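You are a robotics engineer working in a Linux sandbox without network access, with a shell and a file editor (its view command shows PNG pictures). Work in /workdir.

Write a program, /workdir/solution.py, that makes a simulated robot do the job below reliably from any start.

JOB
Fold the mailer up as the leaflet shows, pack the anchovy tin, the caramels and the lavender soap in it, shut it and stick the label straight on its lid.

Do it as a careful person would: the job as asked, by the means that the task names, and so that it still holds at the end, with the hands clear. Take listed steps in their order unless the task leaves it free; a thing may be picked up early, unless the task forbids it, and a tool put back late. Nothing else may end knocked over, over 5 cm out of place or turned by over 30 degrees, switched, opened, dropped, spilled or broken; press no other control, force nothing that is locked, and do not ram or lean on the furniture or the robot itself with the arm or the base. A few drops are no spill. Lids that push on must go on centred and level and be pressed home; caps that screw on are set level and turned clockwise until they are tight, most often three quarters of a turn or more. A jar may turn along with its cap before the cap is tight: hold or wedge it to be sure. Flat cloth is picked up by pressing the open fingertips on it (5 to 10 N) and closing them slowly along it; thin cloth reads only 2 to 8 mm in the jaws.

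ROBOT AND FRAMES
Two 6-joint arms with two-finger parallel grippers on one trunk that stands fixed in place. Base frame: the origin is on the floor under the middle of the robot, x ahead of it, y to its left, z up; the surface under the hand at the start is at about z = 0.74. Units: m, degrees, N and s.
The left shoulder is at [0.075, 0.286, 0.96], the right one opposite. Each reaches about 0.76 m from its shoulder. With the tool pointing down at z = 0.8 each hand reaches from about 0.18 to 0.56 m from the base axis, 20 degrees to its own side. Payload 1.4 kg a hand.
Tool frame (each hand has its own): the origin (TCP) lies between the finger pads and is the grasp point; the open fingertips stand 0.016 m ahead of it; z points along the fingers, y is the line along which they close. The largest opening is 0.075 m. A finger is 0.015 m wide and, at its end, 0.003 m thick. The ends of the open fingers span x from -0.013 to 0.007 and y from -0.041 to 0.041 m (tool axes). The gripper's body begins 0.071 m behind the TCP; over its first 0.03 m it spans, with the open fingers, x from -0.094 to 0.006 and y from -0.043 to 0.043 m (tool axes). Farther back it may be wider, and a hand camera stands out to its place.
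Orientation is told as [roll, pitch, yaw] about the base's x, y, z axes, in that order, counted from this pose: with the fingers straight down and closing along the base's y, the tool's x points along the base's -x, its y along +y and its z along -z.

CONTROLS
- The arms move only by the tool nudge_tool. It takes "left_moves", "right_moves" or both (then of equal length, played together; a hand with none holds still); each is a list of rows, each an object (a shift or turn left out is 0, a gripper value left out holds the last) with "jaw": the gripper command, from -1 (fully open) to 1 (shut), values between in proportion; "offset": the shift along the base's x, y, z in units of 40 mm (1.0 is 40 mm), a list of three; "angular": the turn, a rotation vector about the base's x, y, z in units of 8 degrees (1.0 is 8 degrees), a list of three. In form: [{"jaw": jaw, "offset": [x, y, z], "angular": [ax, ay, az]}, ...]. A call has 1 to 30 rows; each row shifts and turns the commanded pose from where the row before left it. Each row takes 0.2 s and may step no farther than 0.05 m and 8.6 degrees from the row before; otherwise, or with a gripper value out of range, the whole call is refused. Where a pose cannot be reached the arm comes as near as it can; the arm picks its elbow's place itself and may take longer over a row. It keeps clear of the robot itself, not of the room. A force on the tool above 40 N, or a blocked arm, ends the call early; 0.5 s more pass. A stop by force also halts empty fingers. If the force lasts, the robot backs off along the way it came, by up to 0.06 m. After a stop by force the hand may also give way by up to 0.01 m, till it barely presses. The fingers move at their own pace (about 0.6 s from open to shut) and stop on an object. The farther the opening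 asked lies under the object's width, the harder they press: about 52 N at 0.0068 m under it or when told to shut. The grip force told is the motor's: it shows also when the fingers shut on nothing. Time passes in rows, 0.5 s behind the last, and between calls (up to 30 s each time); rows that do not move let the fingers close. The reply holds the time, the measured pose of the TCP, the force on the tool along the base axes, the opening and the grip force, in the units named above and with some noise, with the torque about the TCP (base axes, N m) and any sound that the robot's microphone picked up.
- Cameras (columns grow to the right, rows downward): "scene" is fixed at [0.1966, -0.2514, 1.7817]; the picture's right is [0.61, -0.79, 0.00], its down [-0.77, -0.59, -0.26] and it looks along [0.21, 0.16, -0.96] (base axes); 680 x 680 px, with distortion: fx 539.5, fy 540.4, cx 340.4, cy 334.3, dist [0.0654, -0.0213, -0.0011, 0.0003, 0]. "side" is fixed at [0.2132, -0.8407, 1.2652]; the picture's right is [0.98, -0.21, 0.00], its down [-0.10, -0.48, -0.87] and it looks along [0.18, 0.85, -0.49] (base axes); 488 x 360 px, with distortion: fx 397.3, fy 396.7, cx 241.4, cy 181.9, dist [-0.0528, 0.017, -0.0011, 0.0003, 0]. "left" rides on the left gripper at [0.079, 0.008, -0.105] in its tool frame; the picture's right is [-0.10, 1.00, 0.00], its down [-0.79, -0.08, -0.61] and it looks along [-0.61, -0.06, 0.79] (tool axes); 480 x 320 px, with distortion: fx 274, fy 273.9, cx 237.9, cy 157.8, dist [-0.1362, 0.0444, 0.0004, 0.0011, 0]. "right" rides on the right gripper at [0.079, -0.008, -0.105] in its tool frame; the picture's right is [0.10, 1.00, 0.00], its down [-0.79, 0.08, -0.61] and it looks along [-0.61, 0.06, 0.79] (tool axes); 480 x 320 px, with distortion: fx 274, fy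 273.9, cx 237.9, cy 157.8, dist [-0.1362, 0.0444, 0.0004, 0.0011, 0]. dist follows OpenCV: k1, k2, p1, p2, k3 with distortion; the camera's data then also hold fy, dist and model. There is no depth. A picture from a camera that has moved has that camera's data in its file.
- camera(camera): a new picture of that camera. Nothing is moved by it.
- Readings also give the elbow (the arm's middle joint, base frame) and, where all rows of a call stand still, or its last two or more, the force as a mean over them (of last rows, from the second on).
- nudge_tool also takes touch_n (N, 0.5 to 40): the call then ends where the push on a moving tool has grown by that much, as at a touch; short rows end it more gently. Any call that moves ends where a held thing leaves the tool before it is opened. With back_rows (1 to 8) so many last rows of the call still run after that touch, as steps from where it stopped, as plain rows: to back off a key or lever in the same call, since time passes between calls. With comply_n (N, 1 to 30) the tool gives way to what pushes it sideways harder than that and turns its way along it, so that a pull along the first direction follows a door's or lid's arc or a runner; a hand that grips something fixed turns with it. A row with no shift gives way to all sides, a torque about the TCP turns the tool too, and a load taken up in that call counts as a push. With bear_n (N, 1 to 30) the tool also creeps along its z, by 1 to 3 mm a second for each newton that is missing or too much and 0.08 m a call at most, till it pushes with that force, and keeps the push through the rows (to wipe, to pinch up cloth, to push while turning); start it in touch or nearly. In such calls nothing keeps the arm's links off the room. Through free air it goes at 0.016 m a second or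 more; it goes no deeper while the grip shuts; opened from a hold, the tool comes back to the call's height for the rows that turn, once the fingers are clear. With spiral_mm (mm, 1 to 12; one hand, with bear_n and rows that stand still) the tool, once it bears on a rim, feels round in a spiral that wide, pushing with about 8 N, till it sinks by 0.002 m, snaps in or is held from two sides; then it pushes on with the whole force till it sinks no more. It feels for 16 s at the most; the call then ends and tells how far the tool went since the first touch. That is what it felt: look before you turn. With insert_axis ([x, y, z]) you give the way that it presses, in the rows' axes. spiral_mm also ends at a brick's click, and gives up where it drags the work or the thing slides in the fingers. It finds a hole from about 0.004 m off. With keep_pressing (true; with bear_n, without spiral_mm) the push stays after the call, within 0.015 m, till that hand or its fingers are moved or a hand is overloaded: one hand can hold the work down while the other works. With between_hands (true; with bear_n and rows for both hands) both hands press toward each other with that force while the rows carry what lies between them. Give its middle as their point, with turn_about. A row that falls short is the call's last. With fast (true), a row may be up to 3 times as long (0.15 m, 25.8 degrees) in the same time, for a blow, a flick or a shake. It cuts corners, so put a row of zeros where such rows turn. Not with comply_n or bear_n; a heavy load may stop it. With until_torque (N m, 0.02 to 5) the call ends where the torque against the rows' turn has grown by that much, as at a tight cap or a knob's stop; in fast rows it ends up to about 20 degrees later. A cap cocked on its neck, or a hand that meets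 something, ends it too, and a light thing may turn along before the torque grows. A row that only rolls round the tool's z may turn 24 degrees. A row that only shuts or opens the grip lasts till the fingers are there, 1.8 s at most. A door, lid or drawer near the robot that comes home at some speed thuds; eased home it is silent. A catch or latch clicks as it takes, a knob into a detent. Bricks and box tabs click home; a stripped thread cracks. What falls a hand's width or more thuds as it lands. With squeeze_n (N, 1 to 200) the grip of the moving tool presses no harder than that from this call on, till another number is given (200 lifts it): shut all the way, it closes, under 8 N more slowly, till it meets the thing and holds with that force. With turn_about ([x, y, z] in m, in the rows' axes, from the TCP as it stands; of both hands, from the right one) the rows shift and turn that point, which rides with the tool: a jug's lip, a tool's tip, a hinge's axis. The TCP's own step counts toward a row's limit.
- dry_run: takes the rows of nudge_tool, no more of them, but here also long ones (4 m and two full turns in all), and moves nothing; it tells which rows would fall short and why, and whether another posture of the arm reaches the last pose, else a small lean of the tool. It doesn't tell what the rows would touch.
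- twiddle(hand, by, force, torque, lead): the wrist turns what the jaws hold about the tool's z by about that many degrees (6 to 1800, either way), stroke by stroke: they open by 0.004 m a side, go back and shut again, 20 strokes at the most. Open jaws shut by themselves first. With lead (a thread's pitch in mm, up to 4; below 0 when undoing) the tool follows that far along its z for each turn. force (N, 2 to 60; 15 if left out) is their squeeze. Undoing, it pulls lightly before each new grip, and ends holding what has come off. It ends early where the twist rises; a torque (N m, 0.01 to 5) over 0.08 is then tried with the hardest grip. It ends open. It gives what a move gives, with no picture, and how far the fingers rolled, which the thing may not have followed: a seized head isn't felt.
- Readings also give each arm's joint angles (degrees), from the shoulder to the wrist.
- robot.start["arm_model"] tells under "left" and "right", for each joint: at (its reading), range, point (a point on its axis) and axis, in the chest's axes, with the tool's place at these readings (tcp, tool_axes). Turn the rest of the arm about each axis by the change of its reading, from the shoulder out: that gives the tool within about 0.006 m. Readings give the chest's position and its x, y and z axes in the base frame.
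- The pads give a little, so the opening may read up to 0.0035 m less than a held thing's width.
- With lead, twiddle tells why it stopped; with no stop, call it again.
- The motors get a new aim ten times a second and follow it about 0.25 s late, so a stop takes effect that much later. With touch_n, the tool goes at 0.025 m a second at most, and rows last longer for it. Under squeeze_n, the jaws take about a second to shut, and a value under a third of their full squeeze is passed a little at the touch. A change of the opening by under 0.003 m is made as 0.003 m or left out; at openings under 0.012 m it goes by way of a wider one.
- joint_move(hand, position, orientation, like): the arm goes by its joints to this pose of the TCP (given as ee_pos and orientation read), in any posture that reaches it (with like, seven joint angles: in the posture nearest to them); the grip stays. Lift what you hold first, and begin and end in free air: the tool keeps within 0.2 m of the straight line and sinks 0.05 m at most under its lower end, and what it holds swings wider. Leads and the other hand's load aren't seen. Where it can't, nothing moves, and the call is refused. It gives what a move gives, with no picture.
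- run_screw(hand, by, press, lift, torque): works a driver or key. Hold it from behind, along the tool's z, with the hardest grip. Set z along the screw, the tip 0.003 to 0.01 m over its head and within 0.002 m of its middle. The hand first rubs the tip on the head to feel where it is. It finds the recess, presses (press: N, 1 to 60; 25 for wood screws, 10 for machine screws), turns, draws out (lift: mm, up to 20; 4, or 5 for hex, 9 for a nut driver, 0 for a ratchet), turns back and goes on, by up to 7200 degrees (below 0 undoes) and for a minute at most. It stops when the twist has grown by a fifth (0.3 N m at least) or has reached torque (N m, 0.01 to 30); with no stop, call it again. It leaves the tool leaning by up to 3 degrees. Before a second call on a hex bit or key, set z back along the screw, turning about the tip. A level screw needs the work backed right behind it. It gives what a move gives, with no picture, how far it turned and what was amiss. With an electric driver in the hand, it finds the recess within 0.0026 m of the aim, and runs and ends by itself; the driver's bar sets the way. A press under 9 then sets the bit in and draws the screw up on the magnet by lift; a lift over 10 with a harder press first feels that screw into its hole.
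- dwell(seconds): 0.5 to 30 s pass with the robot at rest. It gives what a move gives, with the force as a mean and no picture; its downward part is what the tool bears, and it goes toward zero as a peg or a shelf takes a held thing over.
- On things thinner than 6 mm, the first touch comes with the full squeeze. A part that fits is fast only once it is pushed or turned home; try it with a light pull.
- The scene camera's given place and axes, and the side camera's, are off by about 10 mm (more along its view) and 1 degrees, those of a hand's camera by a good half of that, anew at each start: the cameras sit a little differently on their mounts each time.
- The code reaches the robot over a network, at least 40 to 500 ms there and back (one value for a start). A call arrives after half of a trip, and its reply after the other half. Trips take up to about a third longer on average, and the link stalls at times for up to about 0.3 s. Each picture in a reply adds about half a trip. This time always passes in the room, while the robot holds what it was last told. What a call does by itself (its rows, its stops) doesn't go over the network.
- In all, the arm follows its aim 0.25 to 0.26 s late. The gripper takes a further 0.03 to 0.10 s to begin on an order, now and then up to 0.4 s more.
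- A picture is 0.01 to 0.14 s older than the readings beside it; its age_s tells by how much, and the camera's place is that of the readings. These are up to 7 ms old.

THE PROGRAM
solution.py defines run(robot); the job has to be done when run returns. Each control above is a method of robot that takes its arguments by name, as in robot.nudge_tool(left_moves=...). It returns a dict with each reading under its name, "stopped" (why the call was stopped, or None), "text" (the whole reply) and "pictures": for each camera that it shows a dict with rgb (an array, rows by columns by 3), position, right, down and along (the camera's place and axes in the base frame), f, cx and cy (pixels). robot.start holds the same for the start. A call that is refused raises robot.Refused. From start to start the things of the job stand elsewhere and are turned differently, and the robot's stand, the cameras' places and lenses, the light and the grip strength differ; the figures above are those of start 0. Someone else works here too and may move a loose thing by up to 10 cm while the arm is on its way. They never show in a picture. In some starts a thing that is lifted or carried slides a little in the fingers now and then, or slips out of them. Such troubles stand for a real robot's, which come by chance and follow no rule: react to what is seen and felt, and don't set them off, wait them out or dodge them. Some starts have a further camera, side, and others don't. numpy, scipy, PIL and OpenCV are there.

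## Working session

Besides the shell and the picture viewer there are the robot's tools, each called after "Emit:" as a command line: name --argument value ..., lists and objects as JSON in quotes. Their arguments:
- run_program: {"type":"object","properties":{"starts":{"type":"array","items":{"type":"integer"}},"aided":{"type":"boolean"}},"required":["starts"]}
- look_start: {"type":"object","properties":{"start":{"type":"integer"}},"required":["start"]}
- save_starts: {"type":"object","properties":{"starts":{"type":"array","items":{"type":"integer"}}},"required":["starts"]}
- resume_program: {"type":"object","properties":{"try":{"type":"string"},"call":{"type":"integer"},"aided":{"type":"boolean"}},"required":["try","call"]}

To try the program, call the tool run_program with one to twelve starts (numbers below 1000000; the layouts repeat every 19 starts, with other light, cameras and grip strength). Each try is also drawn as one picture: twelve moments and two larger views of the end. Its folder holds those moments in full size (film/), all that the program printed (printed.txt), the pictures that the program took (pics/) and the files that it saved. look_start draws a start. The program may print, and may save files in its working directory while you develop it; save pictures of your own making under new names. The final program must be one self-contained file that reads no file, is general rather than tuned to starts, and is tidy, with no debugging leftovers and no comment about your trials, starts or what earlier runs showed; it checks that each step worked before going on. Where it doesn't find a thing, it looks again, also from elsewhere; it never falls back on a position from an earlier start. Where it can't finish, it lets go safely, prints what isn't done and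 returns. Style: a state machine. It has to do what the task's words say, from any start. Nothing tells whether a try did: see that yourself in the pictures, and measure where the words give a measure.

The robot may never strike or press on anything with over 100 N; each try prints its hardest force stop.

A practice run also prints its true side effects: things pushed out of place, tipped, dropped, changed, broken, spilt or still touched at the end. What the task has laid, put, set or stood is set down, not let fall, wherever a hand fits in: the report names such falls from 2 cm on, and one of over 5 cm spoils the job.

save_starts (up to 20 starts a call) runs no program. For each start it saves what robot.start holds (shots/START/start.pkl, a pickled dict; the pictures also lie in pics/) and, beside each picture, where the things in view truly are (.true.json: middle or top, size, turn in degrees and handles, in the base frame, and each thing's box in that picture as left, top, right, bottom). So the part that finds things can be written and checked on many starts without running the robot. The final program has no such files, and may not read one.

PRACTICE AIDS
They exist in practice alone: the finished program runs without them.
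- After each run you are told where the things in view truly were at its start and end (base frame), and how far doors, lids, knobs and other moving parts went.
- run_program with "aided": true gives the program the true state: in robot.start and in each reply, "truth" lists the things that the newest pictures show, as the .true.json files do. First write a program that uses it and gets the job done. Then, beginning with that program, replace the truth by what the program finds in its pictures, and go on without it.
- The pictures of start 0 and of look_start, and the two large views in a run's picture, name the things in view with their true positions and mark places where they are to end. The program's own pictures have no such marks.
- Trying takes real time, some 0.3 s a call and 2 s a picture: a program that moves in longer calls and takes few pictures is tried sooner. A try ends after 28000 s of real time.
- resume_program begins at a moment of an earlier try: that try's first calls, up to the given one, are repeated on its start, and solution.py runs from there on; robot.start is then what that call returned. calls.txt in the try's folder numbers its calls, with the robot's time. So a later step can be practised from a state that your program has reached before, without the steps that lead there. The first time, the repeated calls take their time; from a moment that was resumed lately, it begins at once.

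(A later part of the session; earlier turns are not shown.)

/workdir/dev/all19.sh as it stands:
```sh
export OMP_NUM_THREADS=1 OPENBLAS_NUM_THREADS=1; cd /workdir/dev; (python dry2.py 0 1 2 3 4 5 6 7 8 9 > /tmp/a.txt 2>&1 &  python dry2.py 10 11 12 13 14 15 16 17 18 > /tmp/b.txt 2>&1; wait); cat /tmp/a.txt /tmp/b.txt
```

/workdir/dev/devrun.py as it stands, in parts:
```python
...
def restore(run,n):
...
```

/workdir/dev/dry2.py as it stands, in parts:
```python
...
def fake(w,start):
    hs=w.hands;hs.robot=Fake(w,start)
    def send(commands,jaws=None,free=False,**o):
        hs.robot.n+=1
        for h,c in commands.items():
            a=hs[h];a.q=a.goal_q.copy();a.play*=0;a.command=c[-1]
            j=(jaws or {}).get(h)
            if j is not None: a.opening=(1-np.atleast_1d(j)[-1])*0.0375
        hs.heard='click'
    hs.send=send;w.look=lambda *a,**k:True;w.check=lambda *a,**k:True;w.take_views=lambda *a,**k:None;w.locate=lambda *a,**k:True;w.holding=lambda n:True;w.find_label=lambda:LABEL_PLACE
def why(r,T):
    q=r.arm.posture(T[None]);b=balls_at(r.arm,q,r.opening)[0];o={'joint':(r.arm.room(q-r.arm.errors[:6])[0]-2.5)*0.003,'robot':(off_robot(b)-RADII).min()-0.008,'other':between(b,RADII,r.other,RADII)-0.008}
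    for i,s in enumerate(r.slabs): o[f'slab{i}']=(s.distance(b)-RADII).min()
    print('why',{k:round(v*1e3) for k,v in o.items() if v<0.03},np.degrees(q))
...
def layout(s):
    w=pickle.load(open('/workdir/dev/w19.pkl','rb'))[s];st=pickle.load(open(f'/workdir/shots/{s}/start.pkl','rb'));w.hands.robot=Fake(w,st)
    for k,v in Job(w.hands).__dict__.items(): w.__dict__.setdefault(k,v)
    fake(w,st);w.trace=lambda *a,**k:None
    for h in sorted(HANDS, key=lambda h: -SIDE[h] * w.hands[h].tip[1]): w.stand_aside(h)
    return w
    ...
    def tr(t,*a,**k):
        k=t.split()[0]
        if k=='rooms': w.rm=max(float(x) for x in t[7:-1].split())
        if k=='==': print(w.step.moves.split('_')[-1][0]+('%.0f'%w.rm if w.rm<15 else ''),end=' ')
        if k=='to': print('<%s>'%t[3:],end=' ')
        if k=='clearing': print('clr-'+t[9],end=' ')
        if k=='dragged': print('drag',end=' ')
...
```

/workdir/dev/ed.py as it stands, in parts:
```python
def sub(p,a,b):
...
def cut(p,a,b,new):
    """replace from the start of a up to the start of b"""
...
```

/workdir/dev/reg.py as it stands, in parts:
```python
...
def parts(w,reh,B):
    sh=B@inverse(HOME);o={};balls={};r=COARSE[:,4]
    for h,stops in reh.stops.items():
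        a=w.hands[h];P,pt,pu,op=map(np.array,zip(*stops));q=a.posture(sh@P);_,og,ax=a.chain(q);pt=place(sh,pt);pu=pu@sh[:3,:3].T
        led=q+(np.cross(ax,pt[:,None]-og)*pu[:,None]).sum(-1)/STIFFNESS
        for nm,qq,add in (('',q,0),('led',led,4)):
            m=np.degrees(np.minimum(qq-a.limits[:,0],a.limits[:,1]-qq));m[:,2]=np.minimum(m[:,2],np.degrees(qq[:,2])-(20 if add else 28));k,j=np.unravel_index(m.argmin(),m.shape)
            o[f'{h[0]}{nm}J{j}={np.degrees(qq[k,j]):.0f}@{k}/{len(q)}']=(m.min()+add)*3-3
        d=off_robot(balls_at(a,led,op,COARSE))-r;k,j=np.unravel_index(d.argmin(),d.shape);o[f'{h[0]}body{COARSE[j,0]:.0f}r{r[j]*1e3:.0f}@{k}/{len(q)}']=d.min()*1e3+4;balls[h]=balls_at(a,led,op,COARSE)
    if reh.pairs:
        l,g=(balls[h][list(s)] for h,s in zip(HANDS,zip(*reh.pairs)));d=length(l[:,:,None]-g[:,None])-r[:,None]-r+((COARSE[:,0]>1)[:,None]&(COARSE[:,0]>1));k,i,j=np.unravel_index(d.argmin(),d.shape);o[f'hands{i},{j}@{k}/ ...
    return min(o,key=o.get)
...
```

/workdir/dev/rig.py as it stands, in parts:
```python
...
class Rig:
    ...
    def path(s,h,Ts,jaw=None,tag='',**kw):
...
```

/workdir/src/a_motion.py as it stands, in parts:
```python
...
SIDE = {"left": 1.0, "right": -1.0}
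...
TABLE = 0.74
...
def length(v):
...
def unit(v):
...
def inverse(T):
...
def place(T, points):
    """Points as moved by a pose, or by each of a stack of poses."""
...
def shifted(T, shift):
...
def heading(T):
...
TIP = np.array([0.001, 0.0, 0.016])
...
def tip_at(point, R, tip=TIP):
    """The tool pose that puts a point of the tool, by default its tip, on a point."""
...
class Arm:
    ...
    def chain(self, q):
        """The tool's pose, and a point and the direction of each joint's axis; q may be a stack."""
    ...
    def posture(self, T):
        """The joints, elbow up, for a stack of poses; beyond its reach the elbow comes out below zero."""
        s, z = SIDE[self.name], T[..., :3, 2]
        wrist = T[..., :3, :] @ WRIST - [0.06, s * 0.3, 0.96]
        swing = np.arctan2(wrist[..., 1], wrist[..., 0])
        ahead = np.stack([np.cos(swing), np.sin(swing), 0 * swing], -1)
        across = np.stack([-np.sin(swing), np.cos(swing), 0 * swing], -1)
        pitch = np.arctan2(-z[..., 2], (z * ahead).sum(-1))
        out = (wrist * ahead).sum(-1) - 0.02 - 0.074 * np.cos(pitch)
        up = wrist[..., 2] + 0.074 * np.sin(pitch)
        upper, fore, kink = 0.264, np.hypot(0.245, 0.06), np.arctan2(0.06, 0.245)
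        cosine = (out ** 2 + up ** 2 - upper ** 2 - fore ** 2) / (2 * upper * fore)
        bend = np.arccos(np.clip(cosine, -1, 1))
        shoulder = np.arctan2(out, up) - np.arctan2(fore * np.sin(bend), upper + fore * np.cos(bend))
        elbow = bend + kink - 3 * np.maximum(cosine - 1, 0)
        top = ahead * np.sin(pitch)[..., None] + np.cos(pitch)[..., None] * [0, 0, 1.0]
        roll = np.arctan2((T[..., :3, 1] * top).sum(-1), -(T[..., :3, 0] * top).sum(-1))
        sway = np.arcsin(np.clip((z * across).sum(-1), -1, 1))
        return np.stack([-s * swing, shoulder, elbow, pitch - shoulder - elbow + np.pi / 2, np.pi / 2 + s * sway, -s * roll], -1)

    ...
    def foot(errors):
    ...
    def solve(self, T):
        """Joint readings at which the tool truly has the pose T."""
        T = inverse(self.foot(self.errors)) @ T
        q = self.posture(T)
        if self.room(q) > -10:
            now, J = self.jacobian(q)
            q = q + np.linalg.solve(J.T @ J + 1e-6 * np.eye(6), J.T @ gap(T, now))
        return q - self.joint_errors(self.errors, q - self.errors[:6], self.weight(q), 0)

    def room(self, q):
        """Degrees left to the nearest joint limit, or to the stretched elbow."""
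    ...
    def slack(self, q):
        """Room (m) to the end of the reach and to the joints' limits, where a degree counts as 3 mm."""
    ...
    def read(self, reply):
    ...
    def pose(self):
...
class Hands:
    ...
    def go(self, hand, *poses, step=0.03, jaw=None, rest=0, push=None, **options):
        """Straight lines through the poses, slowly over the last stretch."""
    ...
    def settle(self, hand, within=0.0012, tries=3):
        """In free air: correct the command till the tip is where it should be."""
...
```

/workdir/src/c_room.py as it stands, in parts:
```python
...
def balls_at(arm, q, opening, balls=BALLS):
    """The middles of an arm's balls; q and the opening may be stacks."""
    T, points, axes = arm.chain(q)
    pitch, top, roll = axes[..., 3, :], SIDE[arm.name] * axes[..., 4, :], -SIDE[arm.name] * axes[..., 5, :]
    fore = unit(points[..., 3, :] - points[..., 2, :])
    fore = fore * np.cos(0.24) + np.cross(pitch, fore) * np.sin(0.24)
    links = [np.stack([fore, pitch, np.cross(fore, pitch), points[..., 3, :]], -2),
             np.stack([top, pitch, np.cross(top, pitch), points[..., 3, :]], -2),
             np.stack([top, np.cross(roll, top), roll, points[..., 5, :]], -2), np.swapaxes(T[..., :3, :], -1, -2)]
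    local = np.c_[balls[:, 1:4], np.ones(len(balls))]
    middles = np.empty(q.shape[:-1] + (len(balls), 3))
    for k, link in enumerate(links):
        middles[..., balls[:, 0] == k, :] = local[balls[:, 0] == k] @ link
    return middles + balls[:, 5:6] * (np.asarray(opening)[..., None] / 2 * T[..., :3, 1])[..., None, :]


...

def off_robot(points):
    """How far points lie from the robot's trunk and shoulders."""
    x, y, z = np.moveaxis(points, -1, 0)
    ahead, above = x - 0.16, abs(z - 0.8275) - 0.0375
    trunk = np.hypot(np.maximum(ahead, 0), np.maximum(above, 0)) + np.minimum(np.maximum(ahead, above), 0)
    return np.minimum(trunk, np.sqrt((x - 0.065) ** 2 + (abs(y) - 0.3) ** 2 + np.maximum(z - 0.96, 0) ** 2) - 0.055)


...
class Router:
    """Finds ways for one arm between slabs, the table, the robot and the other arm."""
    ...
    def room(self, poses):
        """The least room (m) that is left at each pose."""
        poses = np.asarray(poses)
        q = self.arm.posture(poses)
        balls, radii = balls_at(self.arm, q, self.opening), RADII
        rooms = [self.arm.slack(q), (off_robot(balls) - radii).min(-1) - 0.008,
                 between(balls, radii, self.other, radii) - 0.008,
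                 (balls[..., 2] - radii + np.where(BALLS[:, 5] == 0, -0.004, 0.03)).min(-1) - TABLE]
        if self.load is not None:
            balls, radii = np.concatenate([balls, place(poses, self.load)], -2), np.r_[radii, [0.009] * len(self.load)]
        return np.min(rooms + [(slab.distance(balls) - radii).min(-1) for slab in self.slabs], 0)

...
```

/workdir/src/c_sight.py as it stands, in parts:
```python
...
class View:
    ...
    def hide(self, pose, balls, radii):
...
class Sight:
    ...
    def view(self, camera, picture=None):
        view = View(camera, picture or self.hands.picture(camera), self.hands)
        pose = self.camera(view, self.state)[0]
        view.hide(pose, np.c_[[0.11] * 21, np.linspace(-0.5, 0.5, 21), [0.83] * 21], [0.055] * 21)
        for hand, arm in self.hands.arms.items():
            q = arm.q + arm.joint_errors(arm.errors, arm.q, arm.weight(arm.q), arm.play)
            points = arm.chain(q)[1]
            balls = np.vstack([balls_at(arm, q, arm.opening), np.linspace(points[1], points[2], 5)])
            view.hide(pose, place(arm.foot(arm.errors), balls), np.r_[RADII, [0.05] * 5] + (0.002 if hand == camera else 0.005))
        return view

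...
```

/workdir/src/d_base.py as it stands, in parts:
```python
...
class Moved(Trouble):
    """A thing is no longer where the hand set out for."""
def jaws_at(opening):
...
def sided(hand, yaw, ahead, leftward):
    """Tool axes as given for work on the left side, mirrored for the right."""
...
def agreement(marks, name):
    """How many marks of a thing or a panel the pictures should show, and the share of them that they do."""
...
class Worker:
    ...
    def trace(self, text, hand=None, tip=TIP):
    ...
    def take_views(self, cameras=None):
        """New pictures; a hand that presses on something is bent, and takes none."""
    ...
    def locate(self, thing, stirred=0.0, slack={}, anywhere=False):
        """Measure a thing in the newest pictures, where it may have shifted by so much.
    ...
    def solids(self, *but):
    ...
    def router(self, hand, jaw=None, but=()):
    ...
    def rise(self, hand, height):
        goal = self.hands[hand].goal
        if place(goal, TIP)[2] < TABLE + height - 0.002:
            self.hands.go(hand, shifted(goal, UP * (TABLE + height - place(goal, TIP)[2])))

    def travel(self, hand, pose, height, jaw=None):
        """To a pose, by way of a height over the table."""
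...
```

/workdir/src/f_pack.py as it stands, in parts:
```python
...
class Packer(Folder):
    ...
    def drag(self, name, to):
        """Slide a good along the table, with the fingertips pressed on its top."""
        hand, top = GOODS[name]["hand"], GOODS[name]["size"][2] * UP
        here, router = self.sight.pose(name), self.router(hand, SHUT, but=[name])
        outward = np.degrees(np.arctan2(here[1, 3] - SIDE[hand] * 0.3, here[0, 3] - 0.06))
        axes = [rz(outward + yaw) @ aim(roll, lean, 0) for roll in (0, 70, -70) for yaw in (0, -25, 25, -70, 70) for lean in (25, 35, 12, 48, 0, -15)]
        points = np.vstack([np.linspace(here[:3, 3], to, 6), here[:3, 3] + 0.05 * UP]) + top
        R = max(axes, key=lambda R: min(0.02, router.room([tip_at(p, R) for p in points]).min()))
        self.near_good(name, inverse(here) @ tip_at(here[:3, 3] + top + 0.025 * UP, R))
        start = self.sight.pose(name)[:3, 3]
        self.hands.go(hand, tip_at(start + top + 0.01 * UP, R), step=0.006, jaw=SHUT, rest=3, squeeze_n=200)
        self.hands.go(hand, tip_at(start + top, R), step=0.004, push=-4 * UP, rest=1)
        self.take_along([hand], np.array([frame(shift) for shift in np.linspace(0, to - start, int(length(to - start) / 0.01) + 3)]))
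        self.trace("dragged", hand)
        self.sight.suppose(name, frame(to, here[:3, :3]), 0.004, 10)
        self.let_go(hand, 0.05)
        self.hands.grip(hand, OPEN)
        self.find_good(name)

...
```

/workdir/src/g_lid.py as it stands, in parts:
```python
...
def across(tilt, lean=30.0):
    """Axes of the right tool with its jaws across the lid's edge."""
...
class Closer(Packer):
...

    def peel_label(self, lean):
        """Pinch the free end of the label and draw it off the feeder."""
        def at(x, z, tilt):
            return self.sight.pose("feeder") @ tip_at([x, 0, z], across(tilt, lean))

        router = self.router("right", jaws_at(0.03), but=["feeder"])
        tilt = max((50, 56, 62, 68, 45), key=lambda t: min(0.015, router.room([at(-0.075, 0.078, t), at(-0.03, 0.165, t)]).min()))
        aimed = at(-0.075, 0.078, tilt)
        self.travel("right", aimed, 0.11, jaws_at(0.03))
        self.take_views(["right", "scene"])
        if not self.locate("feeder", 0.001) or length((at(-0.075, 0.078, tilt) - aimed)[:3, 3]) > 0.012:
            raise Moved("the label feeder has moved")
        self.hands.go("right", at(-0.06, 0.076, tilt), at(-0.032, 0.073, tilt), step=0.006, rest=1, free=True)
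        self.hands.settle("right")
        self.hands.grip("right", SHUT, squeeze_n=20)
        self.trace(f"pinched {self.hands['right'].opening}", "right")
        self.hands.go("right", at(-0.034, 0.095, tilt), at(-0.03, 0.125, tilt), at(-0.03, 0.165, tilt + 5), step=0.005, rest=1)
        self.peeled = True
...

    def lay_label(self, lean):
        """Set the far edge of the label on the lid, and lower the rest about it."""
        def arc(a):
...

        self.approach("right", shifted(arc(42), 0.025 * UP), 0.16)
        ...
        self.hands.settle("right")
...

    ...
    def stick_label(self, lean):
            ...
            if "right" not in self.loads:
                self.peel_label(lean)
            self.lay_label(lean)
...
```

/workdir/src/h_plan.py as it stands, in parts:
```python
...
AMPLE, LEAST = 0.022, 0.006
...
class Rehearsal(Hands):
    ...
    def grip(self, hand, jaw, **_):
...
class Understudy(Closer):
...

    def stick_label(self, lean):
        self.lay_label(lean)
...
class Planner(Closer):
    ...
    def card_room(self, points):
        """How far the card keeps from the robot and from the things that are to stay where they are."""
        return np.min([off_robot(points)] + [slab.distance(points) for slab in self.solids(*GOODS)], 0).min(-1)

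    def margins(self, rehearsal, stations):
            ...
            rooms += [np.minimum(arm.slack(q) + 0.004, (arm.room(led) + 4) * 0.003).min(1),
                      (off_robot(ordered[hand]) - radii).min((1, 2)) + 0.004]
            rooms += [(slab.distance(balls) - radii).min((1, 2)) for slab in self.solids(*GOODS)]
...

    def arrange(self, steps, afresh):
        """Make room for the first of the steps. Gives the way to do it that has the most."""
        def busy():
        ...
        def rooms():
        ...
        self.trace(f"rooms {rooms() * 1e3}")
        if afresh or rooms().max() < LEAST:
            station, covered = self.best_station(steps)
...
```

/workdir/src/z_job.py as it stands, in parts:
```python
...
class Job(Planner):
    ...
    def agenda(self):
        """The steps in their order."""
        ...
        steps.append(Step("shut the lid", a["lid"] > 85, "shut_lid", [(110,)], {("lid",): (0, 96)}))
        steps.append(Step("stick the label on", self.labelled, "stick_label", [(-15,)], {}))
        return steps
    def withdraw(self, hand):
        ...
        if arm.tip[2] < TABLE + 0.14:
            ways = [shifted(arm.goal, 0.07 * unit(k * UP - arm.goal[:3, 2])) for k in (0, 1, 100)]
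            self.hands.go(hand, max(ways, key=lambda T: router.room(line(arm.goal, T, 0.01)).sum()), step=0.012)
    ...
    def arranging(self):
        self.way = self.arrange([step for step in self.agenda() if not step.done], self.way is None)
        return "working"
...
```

```bash
cd /workdir/dev; python t60.py 2>&1 | head -6 | cut -c1-200; cat > t61.py <<'E'
from dry2 import *
w,tr=restore('076_start8',645)
for h,a in w.hands.arms.items():
    print(h,a.points*1e3,sep='\n')
    print('joint zeros',np.degrees(a.errors[:6]),'ratios',a.errors[6:12]*100,'give',a.errors[12:18]*1e3,'foot',a.errors[24:30]*1e3)
    T=tip_at([0.4709,SIDE[h]*0.1572,0.7807],sided(h,29.5,-17.2,-27.3))
    q=a.posture(T);print(np.degrees(q),gap(a.chain(q)[0],T)*1e3)
    T2=inverse(a.foot(a.errors))@T;q=a.posture(T2);print(np.degrees(q),gap(a.chain(q)[0],T2)*1e3,np.degrees(a.solve(T)))
E
python t61.py
```

```text
[-0.4  0.2  0.9 -0.1 -1.2 -1.1] [-0.1  0.2 -0.3 -0.1 -0.   0. ] [ -1.9   3.7  -3.3   7.  -11.4   3.4]
{'front': 81, 'back': 76, 'left front ear': 88, 'left back ear': -6, 'left wing': 3, 'right front ear': 85, 'right back ear': 83}
  !! the left hand can't reach [0.5 0.2 0.8] ['travel', 'go', 'follow', 'plan', 'plan']
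[308.3 243.5 886.8] [-19.3   5.3 -15. ] [  4.8   1.5 120.9  50.9  75.5 -13.6] [  4.4   5.1 116.9  51.4  76.1 -13.5] 103
[326.4 233.9 875. ] [-13.9   2.8 -16.4] [  4.7   9.1 116.   50.6  73.9  -8.6] [  4.4  12.6 111.7  51.5  74.6  -8.4] 104
[344.4 224.3 863.2] [ -8.5   0.3 -17.8] [  4.6  16.5 110.6  51.1  72.3  -3.6] [  4.4  20.  105.9  52.5  73.   -3.3] 103
left
[[  59.9  300.   919. ]
 [  79.8  297.9  959.9]
 [ 142.6  291.3 1216.2]
 [ 392.4  265.3 1193. ]
 [ 431.6  261.2 1118.9]
 [ 392.3  265.9 1083.7]]
joint zeros [-0.4  0.2  0.9 -0.1 -1.2 -1.1] ratios [-0.2  0.4 -0.5 -0.2 -0.   0. ] give [ 0.  -0.5  0.1  9.4  7.4 -0. ] foot [ -1.9   3.7  -3.3   7.  -11.4   3.4]
[ 5.  73.9 41.  81.2 61.7 30.4] [-0.1 -0.  -0.1 -0.1 -0.   0.1]
[ 4.8 85.1 19.3 92.6 61.3 29.8] [-0.1 -0.  -0.1 -0.  -0.   0.1] [ 5.1 85.2 17.6 93.2 62.5 30.9]
right
[[  59.9 -300.   919. ]
 [  73.7 -285.5  959.9]
 [ 138.6 -217.4 1206.6]
 [ 312.5  -34.9 1215.3]
 [ 339.7   -6.4 1141.3]
 [ 312.5  -35.1 1106. ]]
joint zeros [-0.9  0.4  1.7  1.  -1.5  0.5] ratios [ 0.1  1.  -0.8 -0.1 -0.8  0.1] give [ 0.  -0.9 -0.4 11.8  7.3  0. ] foot [  3.9  -3.2  -2.2  -4.3 -11.8   3.3]
[ 5.  73.9 41.  81.2 61.7 30.4] [-0.1 -0.  -0.2 -0.1  0.2 -0. ]
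[ 4.6 78.  34.  84.9 61.4 30.1] [-0.1 -0.  -0.2 -0.1  0.2 -0. ] [ 5.5 77.9 31.9 84.2 62.6 29.6]
```

```bash
cd /workdir && cat dev/ed.py && cat > /tmp/e1.py <<'E'
import sys;sys.path.insert(0,'/workdir/dev')
from ed import *
A='/workdir/src/a_motion.py';R='/workdir/src/c_room.py';S='/workdir/src/c_sight.py';H='/workdir/src/h_plan.py';D='/workdir/src/d_base.py';F='/workdir/src/f_pack.py';Z='/workdir/src/z_job.py'
sub(A,'''        s, z = SIDE[self.name], T[..., :3, 2]
''','''        T = inverse(self.foot(self.errors)) @ T
        s, z = SIDE[self.name], T[..., :3, 2]
''')
sub(A,'''        T = inverse(self.foot(self.errors)) @ T
        q = self.posture(T)
        if''','''        q, T = self.posture(T), inverse(self.foot(self.errors)) @ T
        if''')
sub(R,'''    return middles + balls[:, 5:6] * (np.asarray(opening)[..., None] / 2 * T[..., :3, 1])[..., None, :]''',
'''    return place(arm.foot(arm.errors), middles + balls[:, 5:6] * (np.asarray(opening)[..., None] / 2 * T[..., :3, 1])[..., None, :])''')
sub(R,'''def off_robot(points):
    """How far points lie from the robot's trunk and shoulders."""
    x, y, z = np.moveaxis(points, -1, 0)''','''def off_robot(arm, points):
    """How far points lie from the robot's trunk and shoulders, as told by the foot of an arm."""
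    x, y, z = np.moveaxis(place(inverse(arm.foot(arm.errors)), points), -1, 0)''')
sub(R,'(off_robot(balls) - radii)','(off_robot(self.arm, balls) - radii)')
sub(S,'''            balls = np.vstack([balls_at(arm, q, arm.opening), np.linspace(points[1], points[2], 5)])
            view.hide(pose, place(arm.foot(arm.errors), balls), np.r_''','''            balls = np.vstack([balls_at(arm, q, arm.opening), place(arm.foot(arm.errors), np.linspace(points[1], points[2], 5))])
            view.hide(pose, balls, np.r_''')
sub(H,'[off_robot(points)]','[off_robot(self.hands["right"], points)]')
sub(H,'(off_robot(ordered[hand]) - radii)','(off_robot(arm, ordered[hand]) - radii)')
sub(H,'''    def arrange(self, steps, afresh):
        """Make room for the first of the steps. Gives the way to do it that has the most."""''','''    def arrange(self, steps, enough):
        """Make room for the first of the steps, unless it has enough. Gives the way to do it that has the most."""''')
sub(H,'if afresh or rooms().max() < LEAST:','if rooms().max() < enough:')
sub(Z,'''        self.way = self.arrange([step for step in self.agenda() if not step.done], self.way is None)''',
'''        enough = LEAST * max(1, self.attempts[self.step.name]) if self.way else np.inf
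        self.way = self.arrange([step for step in self.agenda() if not step.done], enough)''')
sub(F,'''        points = np.vstack([np.linspace(here[:3, 3], to, 6), here[:3, 3] + 0.05 * UP]) + top''','''        points = np.vstack([np.linspace(here[:3, 3], to, 6), here[:3, 3] + 0.05 * UP, to + 0.03 * UP]) + top''')
sub(D,'''        goal = self.hands[hand].goal
        if place(goal, TIP)[2] < TABLE + height - 0.002:
            self.hands.go(hand, shifted(goal, UP * (TABLE + height - place(goal, TIP)[2])))''','''        """Lift a hand to a height: straight up, or where its arm is stretched, toward the shoulder."""
        arm = self.hands[hand]
        lift, inward = TABLE + height - place(arm.goal, TIP)[2], unit((arm.points[0] - arm.goal[:3, 3]) * [1, 1, 0])
        if lift > 0.002:
            ends = [shifted(arm.goal, lift * (UP + share * inward)) for share in (0, 0.3, 0.7)]
            self.hands.go(hand, max(ends, key=lambda T: min(arm.slack(arm.posture(T)), 0.0)))''')
sub(Z,'''            ways = [shifted(arm.goal, 0.07 * unit(k * UP - arm.goal[:3, 2])) for k in (0, 1, 100)]''',
'''            ways = [shifted(arm.goal, 0.07 * unit(way)) for way in (-arm.goal[:3, 2], UP - arm.goal[:3, 2], UP, arm.points[0] - arm.tip)]''')
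for f in ('dry2.py','reg.py','clr.py'):
    p='/workdir/dev/'+f;t=open(p).read();t=t.replace('off_robot(b)','off_robot(r.arm,b)').replace('off_robot(balls_at(a,','off_robot(a,balls_at(a,');open(p,'w').write(t)
E
python /tmp/e1.py; grep -n "off_robot" dev/*.py | cut -c1-140; cat > dev/t62.py <<'E'
from dry2 import *
for s in (7,18,1,4,6,10,13,5,0,2):
    w=layout(s);P=w.sight.pose('feeder');print('L',s,P[:2,3]*1e3,round(heading(P)))
    r=w.router('right',jaws_at(0.03),but=['feeder'])
    for lean in (-45,-30,-15,0,15,30,45):
        at=lambda x,z,t:P@tip_at([x,0,z],across(t,lean))
        print('  ',lean,[round(r.room([at(-0.075,0.078,t),at(-0.032,0.073,t),at(-0.03,0.165,t+5)]).min()*1e3) for t in (35,45,50,56,62,68)],end='')
    print()
E
cd dev; python t62.py
```

```text
def sub(p,a,b):
    p='/workdir/src/'+p;s=open(p).read();assert s.count(a)==1,(p,s.count(a),a);open(p,'w').write(s.replace(a,b))
def cut(p,a,b,new):
    """replace from the start of a up to the start of b"""
    p='/workdir/src/'+p;s=open(p).read();assert s.count(a)==1,(p,s.count(a),a);i=s.index(a);j=s.index(b,i+1) if b else len(s);open(p,'w').write(s[:i]+new+s[j:])
dev/clr.py:16:            q=w.hands[h].posture(sh@T);B[h]=b=balls_at(w.hands[h],q,o);put(h[0]+' slack',w.hands[h].slack(q),i);put(h[0]+' rob
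dev/dry2.py:21:    q=r.arm.posture(T[None]);b=balls_at(r.arm,q,r.opening)[0];o={'joint':(r.arm.room(q-r.arm.errors[:6])[0]-2.5)*0.003,'robot
dev/mkpairs.py:11:    if abs(d-0.07)<0.01 and all(a.room(a.posture(X[h]))>5 and (off_robot(balls_at(a,a.posture(X[h]),0.03))-RADII).min()>0.
dev/o_hold2.py:13:            put('led',(a.room(led)+4)*0.003);put('robot',(off_robot(bl)-RADII).min(-1))
dev/reg.py:10:        d=off_robot(balls_at(a,led,op,COARSE))-r;k,j=np.unravel_index(d.argmin(),d.shape);o[f'{h[0]}body{COARSE[j,0]:.0f}r{r[j
dev/t41.py:4:    w.angles={**dict.fromkeys(CREASES,0.0),**A};q=w.hands[hand].posture(st@T);b=balls_at(w.hands[hand],q,o);m=~((BALLS[:,5]!=0)
L 7 [ 440.5 -218.4] 26
   -45 [45, 39, 23, 3, -18, -41]   -30 [37, 4, -9, -22, -32, -56]   -15 [19, -23, -38, -52, -63, -109]   0 [23, -23, -43, -59, -71, -108]   15 [4, 2, -13, -34, -47, -58]   30 [-49, -60, -64, -68, -69, -65]   45 [-118, -145, -159, -179, -184, -167]
L 18 [ 403.4 -258.5] 15
   -45 [45, 31, 25, 18, 4, -21]   -30 [34, 0, -16, -30, -42, -52]   -15 [0, -44, -63, -77, -89, -154]   0 [-11, -60, -84, -102, -169, -254]   15 [6, -43, -67, -92, -104, -183]   30 [-30, -41, -45, -50, -52, -59]   45 [-106, -134, -149, -171, -191, -160]
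L 1 [ 466.9 -124.4] -30
   -45 [-404, -406, -412, -426, -445, -469]   -30 [-157, -145, -148, -160, -184, -221]   -15 [27, 37, 40, 41, 37, 25]   0 [56, 54, 53, 52, 51, 44]   15 [55, 53, 52, 51, 50, 33]   30 [54, 52, 51, 39, 15, -12]   45 [53, 36, 20, 0, -21, -44]
L 4 [ 394.4 -262.1] 7
   -45 [45, 39, 32, 16, 0, -15]   -30 [50, 32, 21, 8, -4, -15]   -15 [20, -20, -38, -55, -66, -76]   0 [-9, -57, -80, -98, -133, -230]   15 [-13, -64, -89, -107, -246, -492]   30 [9, -34, -57, -83, -98, -131]   45 [-67, -85, -95, -108, -121, -134]
L 6 [ 629.3 -139.4] 6
   -45 [-114, -8, 4, 17, 29, 28]   -30 [21, 50, 61, 55, 49, 43]   -15 [60, 85, 82, 73, 65, 55]   0 [85, 84, 82, 79, 74, 61]   15 [84, 81, 78, 73, 68, 59]   30 [81, 76, 71, 66, 59, 49]   45 [69, 66, 64, 58, 51, 43]
L 10 [574. -72.] -14
   -45 [-641, -610, -603, -605, -623, -659]   -30 [-311, -231, -201, -169, -141, -119]   -15 [-40, 12, 24, 38, 50, 49]   0 [46, 75, 84, 82, 74, 61]   15 [85, 83, 82, 80, 72, 51]   30 [83, 80, 75, 69, 50, 34]   45 [59, 55, 53, 51, 40, 30]
L 13 [ 580.9 -136.9] 1
   -45 [-73, -1, 7, 17, 28, 28]   -30 [35, 64, 61, 55, 49, 43]   -15 [82, 88, 82, 73, 65, 56]   0 [96, 93, 92, 87, 63, 41]   15 [95, 93, 91, 74, 48, 28]   30 [94, 92, 89, 67, 44, 27]   45 [69, 66, 64, 61, 53, 25]
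L 5 [ 451.9 -411.6] -4
   -45 [44, 39, 36, 29, 7, -13]   -30 [53, 27, 15, 2, -14, -39]   -15 [39, -1, -17, -31, -42, -66]   0 [38, -7, -26, -42, -53, -75]   15 [21, 15, -5, -24, -37, -47]   30 [-28, -33, -35, -35, -31, -23]   45 [-95, -115, -126, -140, -155, -173]
L 0 [ 467.7 -356.7] 21
   -45 [23, 3, -11, -30, -48, -76]   -30 [11, -15, -25, -35, -46, -93]   -15 [3, -10, -23, -34, -43, -65]   0 [-30, -30, -28, -23, -16, -24]   15 [-74, -83, -86, -88, -88, -83]   30 [-128, -150, -163, -179, -188, -165]   45 [-183, -192, -178, -155, -129, -98]
L 2 [ 553.3 -220.1] -23
   -45 [-256, -218, -208, -205, -215, -246]   -30 [8, 26, 34, 44, 45, 31]   -15 [66, 83, 82, 73, 65, 56]   0 [83, 81, 81, 80, 74, 61]   15 [82, 80, 80, 75, 49, 27]   30 [80, 78, 70, 45, 22, 3]   45 [70, 64, 45, 24, 5, -21]Traceback (most recent call last):
  File "/tmp/e1.py", line 4, in <module>
    sub(A,'''        s, z = SIDE[self.name], T[..., :3, 2]
    ~~~^^^^^^^^^^^^^^^^^^^^^^^^^^^^^^^^^^^^^^^^^^^^^^^^^^^
    ''','''        T = inverse(self.foot(self.errors)) @ T
    ^^^^^^^^^^^^^^^^^^^^^^^^^^^^^^^^^^^^^^^^^^^^^^^^^^^^^^
            s, z = SIDE[self.name], T[..., :3, 2]
            ^^^^^^^^^^^^^^^^^^^^^^^^^^^^^^^^^^^^^
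    ''')
    ^^^^
  File "/workdir/dev/ed.py", line 2, in sub
    p='/workdir/src/'+p;s=open(p).read();assert s.count(a)==1,(p,s.count(a),a);open(p,'w').write(s.replace(a,b))
                          ~~~~^^^
FileNotFoundError: [Errno 2] No such file or directory: '/workdir/src//workdir/src/a_motion.py'
```

```bash
cd /workdir && sed -i "s#'/workdir/src/\([a-z]_[a-z]*.py\)'#'\1'#g" /tmp/e1.py && python /tmp/e1.py && cat > /tmp/e2.py <<'E'
import sys;sys.path.insert(0,'/workdir/dev')
from ed import *
G='g_lid.py'
cut(G,'    def peel_label(self, lean):','    def lay_label','''    def at_feeder(self, tilt, lean):
        """Poses before the free end of the label, on the way to it, on it, and as it comes off."""
        return [self.sight.pose("feeder") @ tip_at([x, 0, z], across(tilt + more, lean))
                for x, z, more in ((-0.075, 0.078, 0), (-0.06, 0.076, 0), (-0.032, 0.073, 0), (-0.034, 0.095, 0), (-0.03, 0.125, 0), (-0.03, 0.165, 5))]

    def label_grip(self):
        """The tilt and the lean with which the right hand has room at the feeder."""
        if not self.peeled:
            router = Router(self.hands, "right", self.solids("feeder", *GOODS), 0.03)
            self.pinch = max(((tilt, lean) for tilt in (50, 45, 56, 40, 35) for lean in (-15, -30, 0, -45, 15)),
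                             key=lambda way: min(0.015, router.room(self.at_feeder(*way)).min()))
        return self.pinch

    def peel_label(self, tilt, lean):
        """Pinch the free end of the label and draw it off the feeder."""
        aimed = self.at_feeder(tilt, lean)[0]
        self.travel("right", aimed, 0.11, jaws_at(0.03))
        self.take_views(["right", "scene"])
        seen, poses = self.locate("feeder", 0.001), self.at_feeder(tilt, lean)
        if not seen or length((poses[0] - aimed)[:3, 3]) > 0.012:
            raise Moved("the label feeder has moved")
        self.hands.go("right", *poses[1:3], step=0.006, rest=1, free=True)
        self.hands.settle("right")
        self.hands.grip("right", SHUT, squeeze_n=20)
        self.trace(f"pinched {self.hands['right'].opening}", "right")
        self.hands.go("right", *poses[3:], step=0.005, rest=1)
        self.take_views()
        self.trace(f"peeled {agreement(self.fit(['feeder'], {})[2], 'feeder')}", "right")
        self.peeled = True
        self.loads["right"] = place(inverse(tip_at([0, 0, 0], across(90, lean))), [[x, y, 0] for x in (0.03, 0.07) for y in (-0.04, 0.04)])

''')
sub(G,'def stick_label(self, lean):','def stick_label(self, tilt, lean):')
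sub(G,'self.peel_label(lean)','self.peel_label(tilt, lean)')
sub('h_plan.py','def stick_label(self, lean):','def stick_label(self, tilt, lean):')
sub('z_job.py','"stick_label", [(-15,)]','"stick_label", [self.label_grip()]')
E
python /tmp/e2.py; sed -i "s/w.find_label=lambda:LABEL_PLACE/w.find_label=lambda:LABEL_PLACE;w.fit=lambda *a:(0,0,[])/; s/if k=='==': print(/if k=='==' and 'label' in t: print(w.way,end='')\n        if k=='==': print(/" dev/dry2.py; bash dev/all19.sh 2>&1 | cut -c1-300
```

```text
L0 [417.2 -56.7] 1: Traceback (most recent call last):
  File "/workdir/dev/dry2.py", line 48, in <module>
    while state!='finishing': state=getattr(w,state)()
                                    ~~~~~~~~~~~~~~~~^^
  File "/workdir/src/z_job.py", line 92, in arranging
    self.way = self.arrange([step for step in self.agenda() if not step.done], enough)
               ~~~~~~~~~~~~^^^^^^^^^^^^^^^^^^^^^^^^^^^^^^^^^^^^^^^^^^^^^^^^^^^^^^^^^^^
  File "/workdir/src/h_plan.py", line 219, in arrange
    station, covered = self.best_station(steps)
                       ~~~~~~~~~~~~~~~~~^^^^^^^
  File "/workdir/src/h_plan.py", line 128, in best_station
    rooms = np.array([np.max([self.margins(way, stations) for way in ways], 0) for ways in self.rehearsals(steps)])
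                                                                                           ~~~~~~~~~~~~~~~^^^^^^^
  File "/workdir/src/h_plan.py", line 95, in rehearsals
    getattr(worker, step.moves)(*way)
    ~~~~~~~~~~~~~~~~~~~~~~~~~~~^^^^^^
  File "/workdir/src/h_plan.py", line 83, in stick_label
    self.dab_label()
    ~~~~~~~~~~~~~~^^
  File "/workdir/src/g_lid.py", line 153, in dab_label
    self.rise("right", 0.12)
    ~~~~~~~~~^^^^^^^^^^^^^^^
  File "/workdir/src/d_base.py", line 191, in rise
    lift, inward = TABLE + height - place(arm.goal, TIP)[2], unit((arm.points[0] - arm.goal[:3, 3]) * [1, 1, 0])
                                                                   ^^^^^^^^^^
AttributeError: 'Puppet' object has no attribute 'points'
L10 [382.6 159. ] 3: Traceback (most recent call last):
  File "/workdir/dev/dry2.py", line 48, in <module>
    while state!='finishing': state=getattr(w,state)()
                                    ~~~~~~~~~~~~~~~~^^
  File "/workdir/src/z_job.py", line 92, in arranging
    self.way = self.arrange([step for step in self.agenda() if not step.done], enough)
               ~~~~~~~~~~~~^^^^^^^^^^^^^^^^^^^^^^^^^^^^^^^^^^^^^^^^^^^^^^^^^^^^^^^^^^^
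  File "/workdir/src/h_plan.py", line 219, in arrange
    station, covered = self.best_station(steps)
                       ~~~~~~~~~~~~~~~~~^^^^^^^
  File "/workdir/src/h_plan.py", line 128, in best_station
    rooms = np.array([np.max([self.margins(way, stations) for way in ways], 0) for ways in self.rehearsals(steps)])
                                                                                           ~~~~~~~~~~~~~~~^^^^^^^
  File "/workdir/src/h_plan.py", line 95, in rehearsals
    getattr(worker, step.moves)(*way)
    ~~~~~~~~~~~~~~~~~~~~~~~~~~~^^^^^^
  File "/workdir/src/h_plan.py", line 83, in stick_label
    self.dab_label()
    ~~~~~~~~~~~~~~^^
  File "/workdir/src/g_lid.py", line 153, in dab_label
    self.rise("right", 0.12)
    ~~~~~~~~~^^^^^^^^^^^^^^^
  File "/workdir/src/d_base.py", line 191, in rise
    lift, inward = TABLE + height - place(arm.goal, TIP)[2], unit((arm.points[0] - arm.goal[:3, 3]) * [1, 1, 0])
                                                                   ^^^^^^^^^^
AttributeError: 'Puppet' object has no attribute 'points'
```

```bash
cd /workdir && python - <<'E'
import sys;sys.path.insert(0,'/workdir/dev')
from ed import *
sub('g_lid.py','''        self.rise("right", 0.12)

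    def find''','''        self.go("right", at(-0.041, 0.055))

    def find''')
E
bash dev/all19.sh 2>&1 | cut -c1-300
```

```text
L0 [417.2 -56.7] 1: <[400.  60.] 0 in 7> clr-a drag w b b clr-c drag f e e e11 e s s s s p p p w w t10 <[380. -60.] 8 in 7> l (40, -45)l 674 calls 31s
L1 [276.9 174.4] -14: <[340. 150.] 24 in 9> clr-a drag clr-l drag w9 b13 <[400. 210.] 16 in 6> b f e15 e <[340. -30.] -8 in 22> clr-l drag e e <[300. -90.] 16 in 7> s <[440. 120.] -16 in 20> s s <[360.  30.] -8 in 7> s p p p w w t l (50, -15)l 834 calls 62s
L2 [342.1 135.5] 36: <[380.  30.] 0 in 11> clr-a drag w b b f e e <[360. -30.] -16 in 6> clr-l drag e <[380.   0.] 0 in 5> e s s s s p p p w w t l (50, -15)l 698 calls 42s
L3 [393.  -42.7] 148: <[380.  60.] 40 in 21> clr-a drag clr-c drag w b <[380.  30.] 0 in 9> b f e e e e s s s s p p p drag w w t l12 (50, -15)l 725 calls 43s
L4 [266.7  39.7] -9: <[340. 210.] 32 in 21> clr-a drag clr-c drag w7 b b11 <[380. 120.] 0 in 10> f e e e e s <[380. 120.] 8 in 3> s s <[380.  60.] 0 in 5> s p p p drag w w t <[380.   0.] 0 in 4> l (50, -30)l 787 calls 47s
L5 [388.5 -56.9] -12: <[380.   0.] 0 in 5> clr-a drag clr-c drag w b b f e e e e s s s s15 p p p w w t l (50, -30)l 660 calls 31s
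L6 [476.1 120.2] 6: <[460.  90.] 8 in 3> w <[400. -30.] 0 in 12> clr-l drag b b f e e e e s s s s p p drag p w w t l (50, -15)l 681 calls 44s
L7 [387.6  73.1] -3: <[360. 120.] 8 in 5> clr-a drag w b b f e <[380. 180.] 0 in 5> e e8 <[380. 180.] 8 in 3> e s s s <[380.  90.] 0 in 6> s15 p p drag p drag w w t11 <[360.  60.] -8 in 4> l <[380.   0.] 16 in 6> (50, -45)l 738 calls 49s
L8 [407.5  66.6] -28: <[400.  30.] 0 in 6> w b b f e e <[340. -60.] -8 in 7> clr-l drag e e <[400. -30.] 0 in 5> s s s s p p p w w t l (50, -15)l 674 calls 40s
L9 [387.6  44.5] -26: w b b <[380.  30.] -8 in 5> clr-a drag f e e e <[400. -30.] 0 in 5> e s s s s p p drag p w w t l (50, -15)l 671 calls 45s
L10 [382.6 159. ] 3: <[400. 150.] 8 in 3> w b b7 f e e7 <[400. -30.] 0 in 11> clr-l drag e e s s s s p p p w w t l (50, -15)l 670 calls 37s
L11 [367.9 108.4] 52: <[360.   0.] -8 in 14> w b b f e12 e e e s <[400. -30.] 0 in 4> s s s p p p w w t l (50, 0)l 666 calls 30s
L12 [380.   52.3] -15: w b b clr-a drag f <[380.   0.] 0 in 5> e e e e s s s s p p p w w t l (50, 0)l 646 calls 31s
L13 [409.5  95.7] 126: <[380.  60.] 16 in 25> w b <[400. -30.] 0 in 7> clr-l drag b f e e e12 e s s s s p p p w w t l (50, -15)l 690 calls 38s
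L14 [398.1  75.4] -17: w <[380. 150.] 0 in 7> clr-a drag b b f e e e e9 s <[400. -30.] 0 in 11> clr-l drag s s s p p drag p w w t l (50, -15)l 695 calls 47s
L15 [460.5  16.9] -96: <[400.  30.] 0 in 19> clr-c drag w b b f e e e e s s s s p p p w w t <[380.   0.] 0 in 3> l (50, -15)l 680 calls 22s
L16 [413.7 114.9] 67: <[400.   0.] 0 in 15> w b b f e e <[380.   0.] -16 in 5> clr-l drag e <[400. -30.] 0 in 5> e s s s s p drag p p w w t l (50, -15)l 705 calls 46s
L17 [383.7 -45.1] 37: w b <[400. -30.] 0 in 8> b f e e e e s s s s p p p w w t l (50, -15)l 642 calls 42s
L18 [396.7 132.3] -10: w b8 b clr-a drag f <[380. 150.] 0 in 4> e e e e s <[380. 150.] 8 in 3> s s s14 p p p drag <[360.  90.] 0 in 5> w w t <[380. -60.] 8 in 9> l (50, -45)l 709 calls 46s
```

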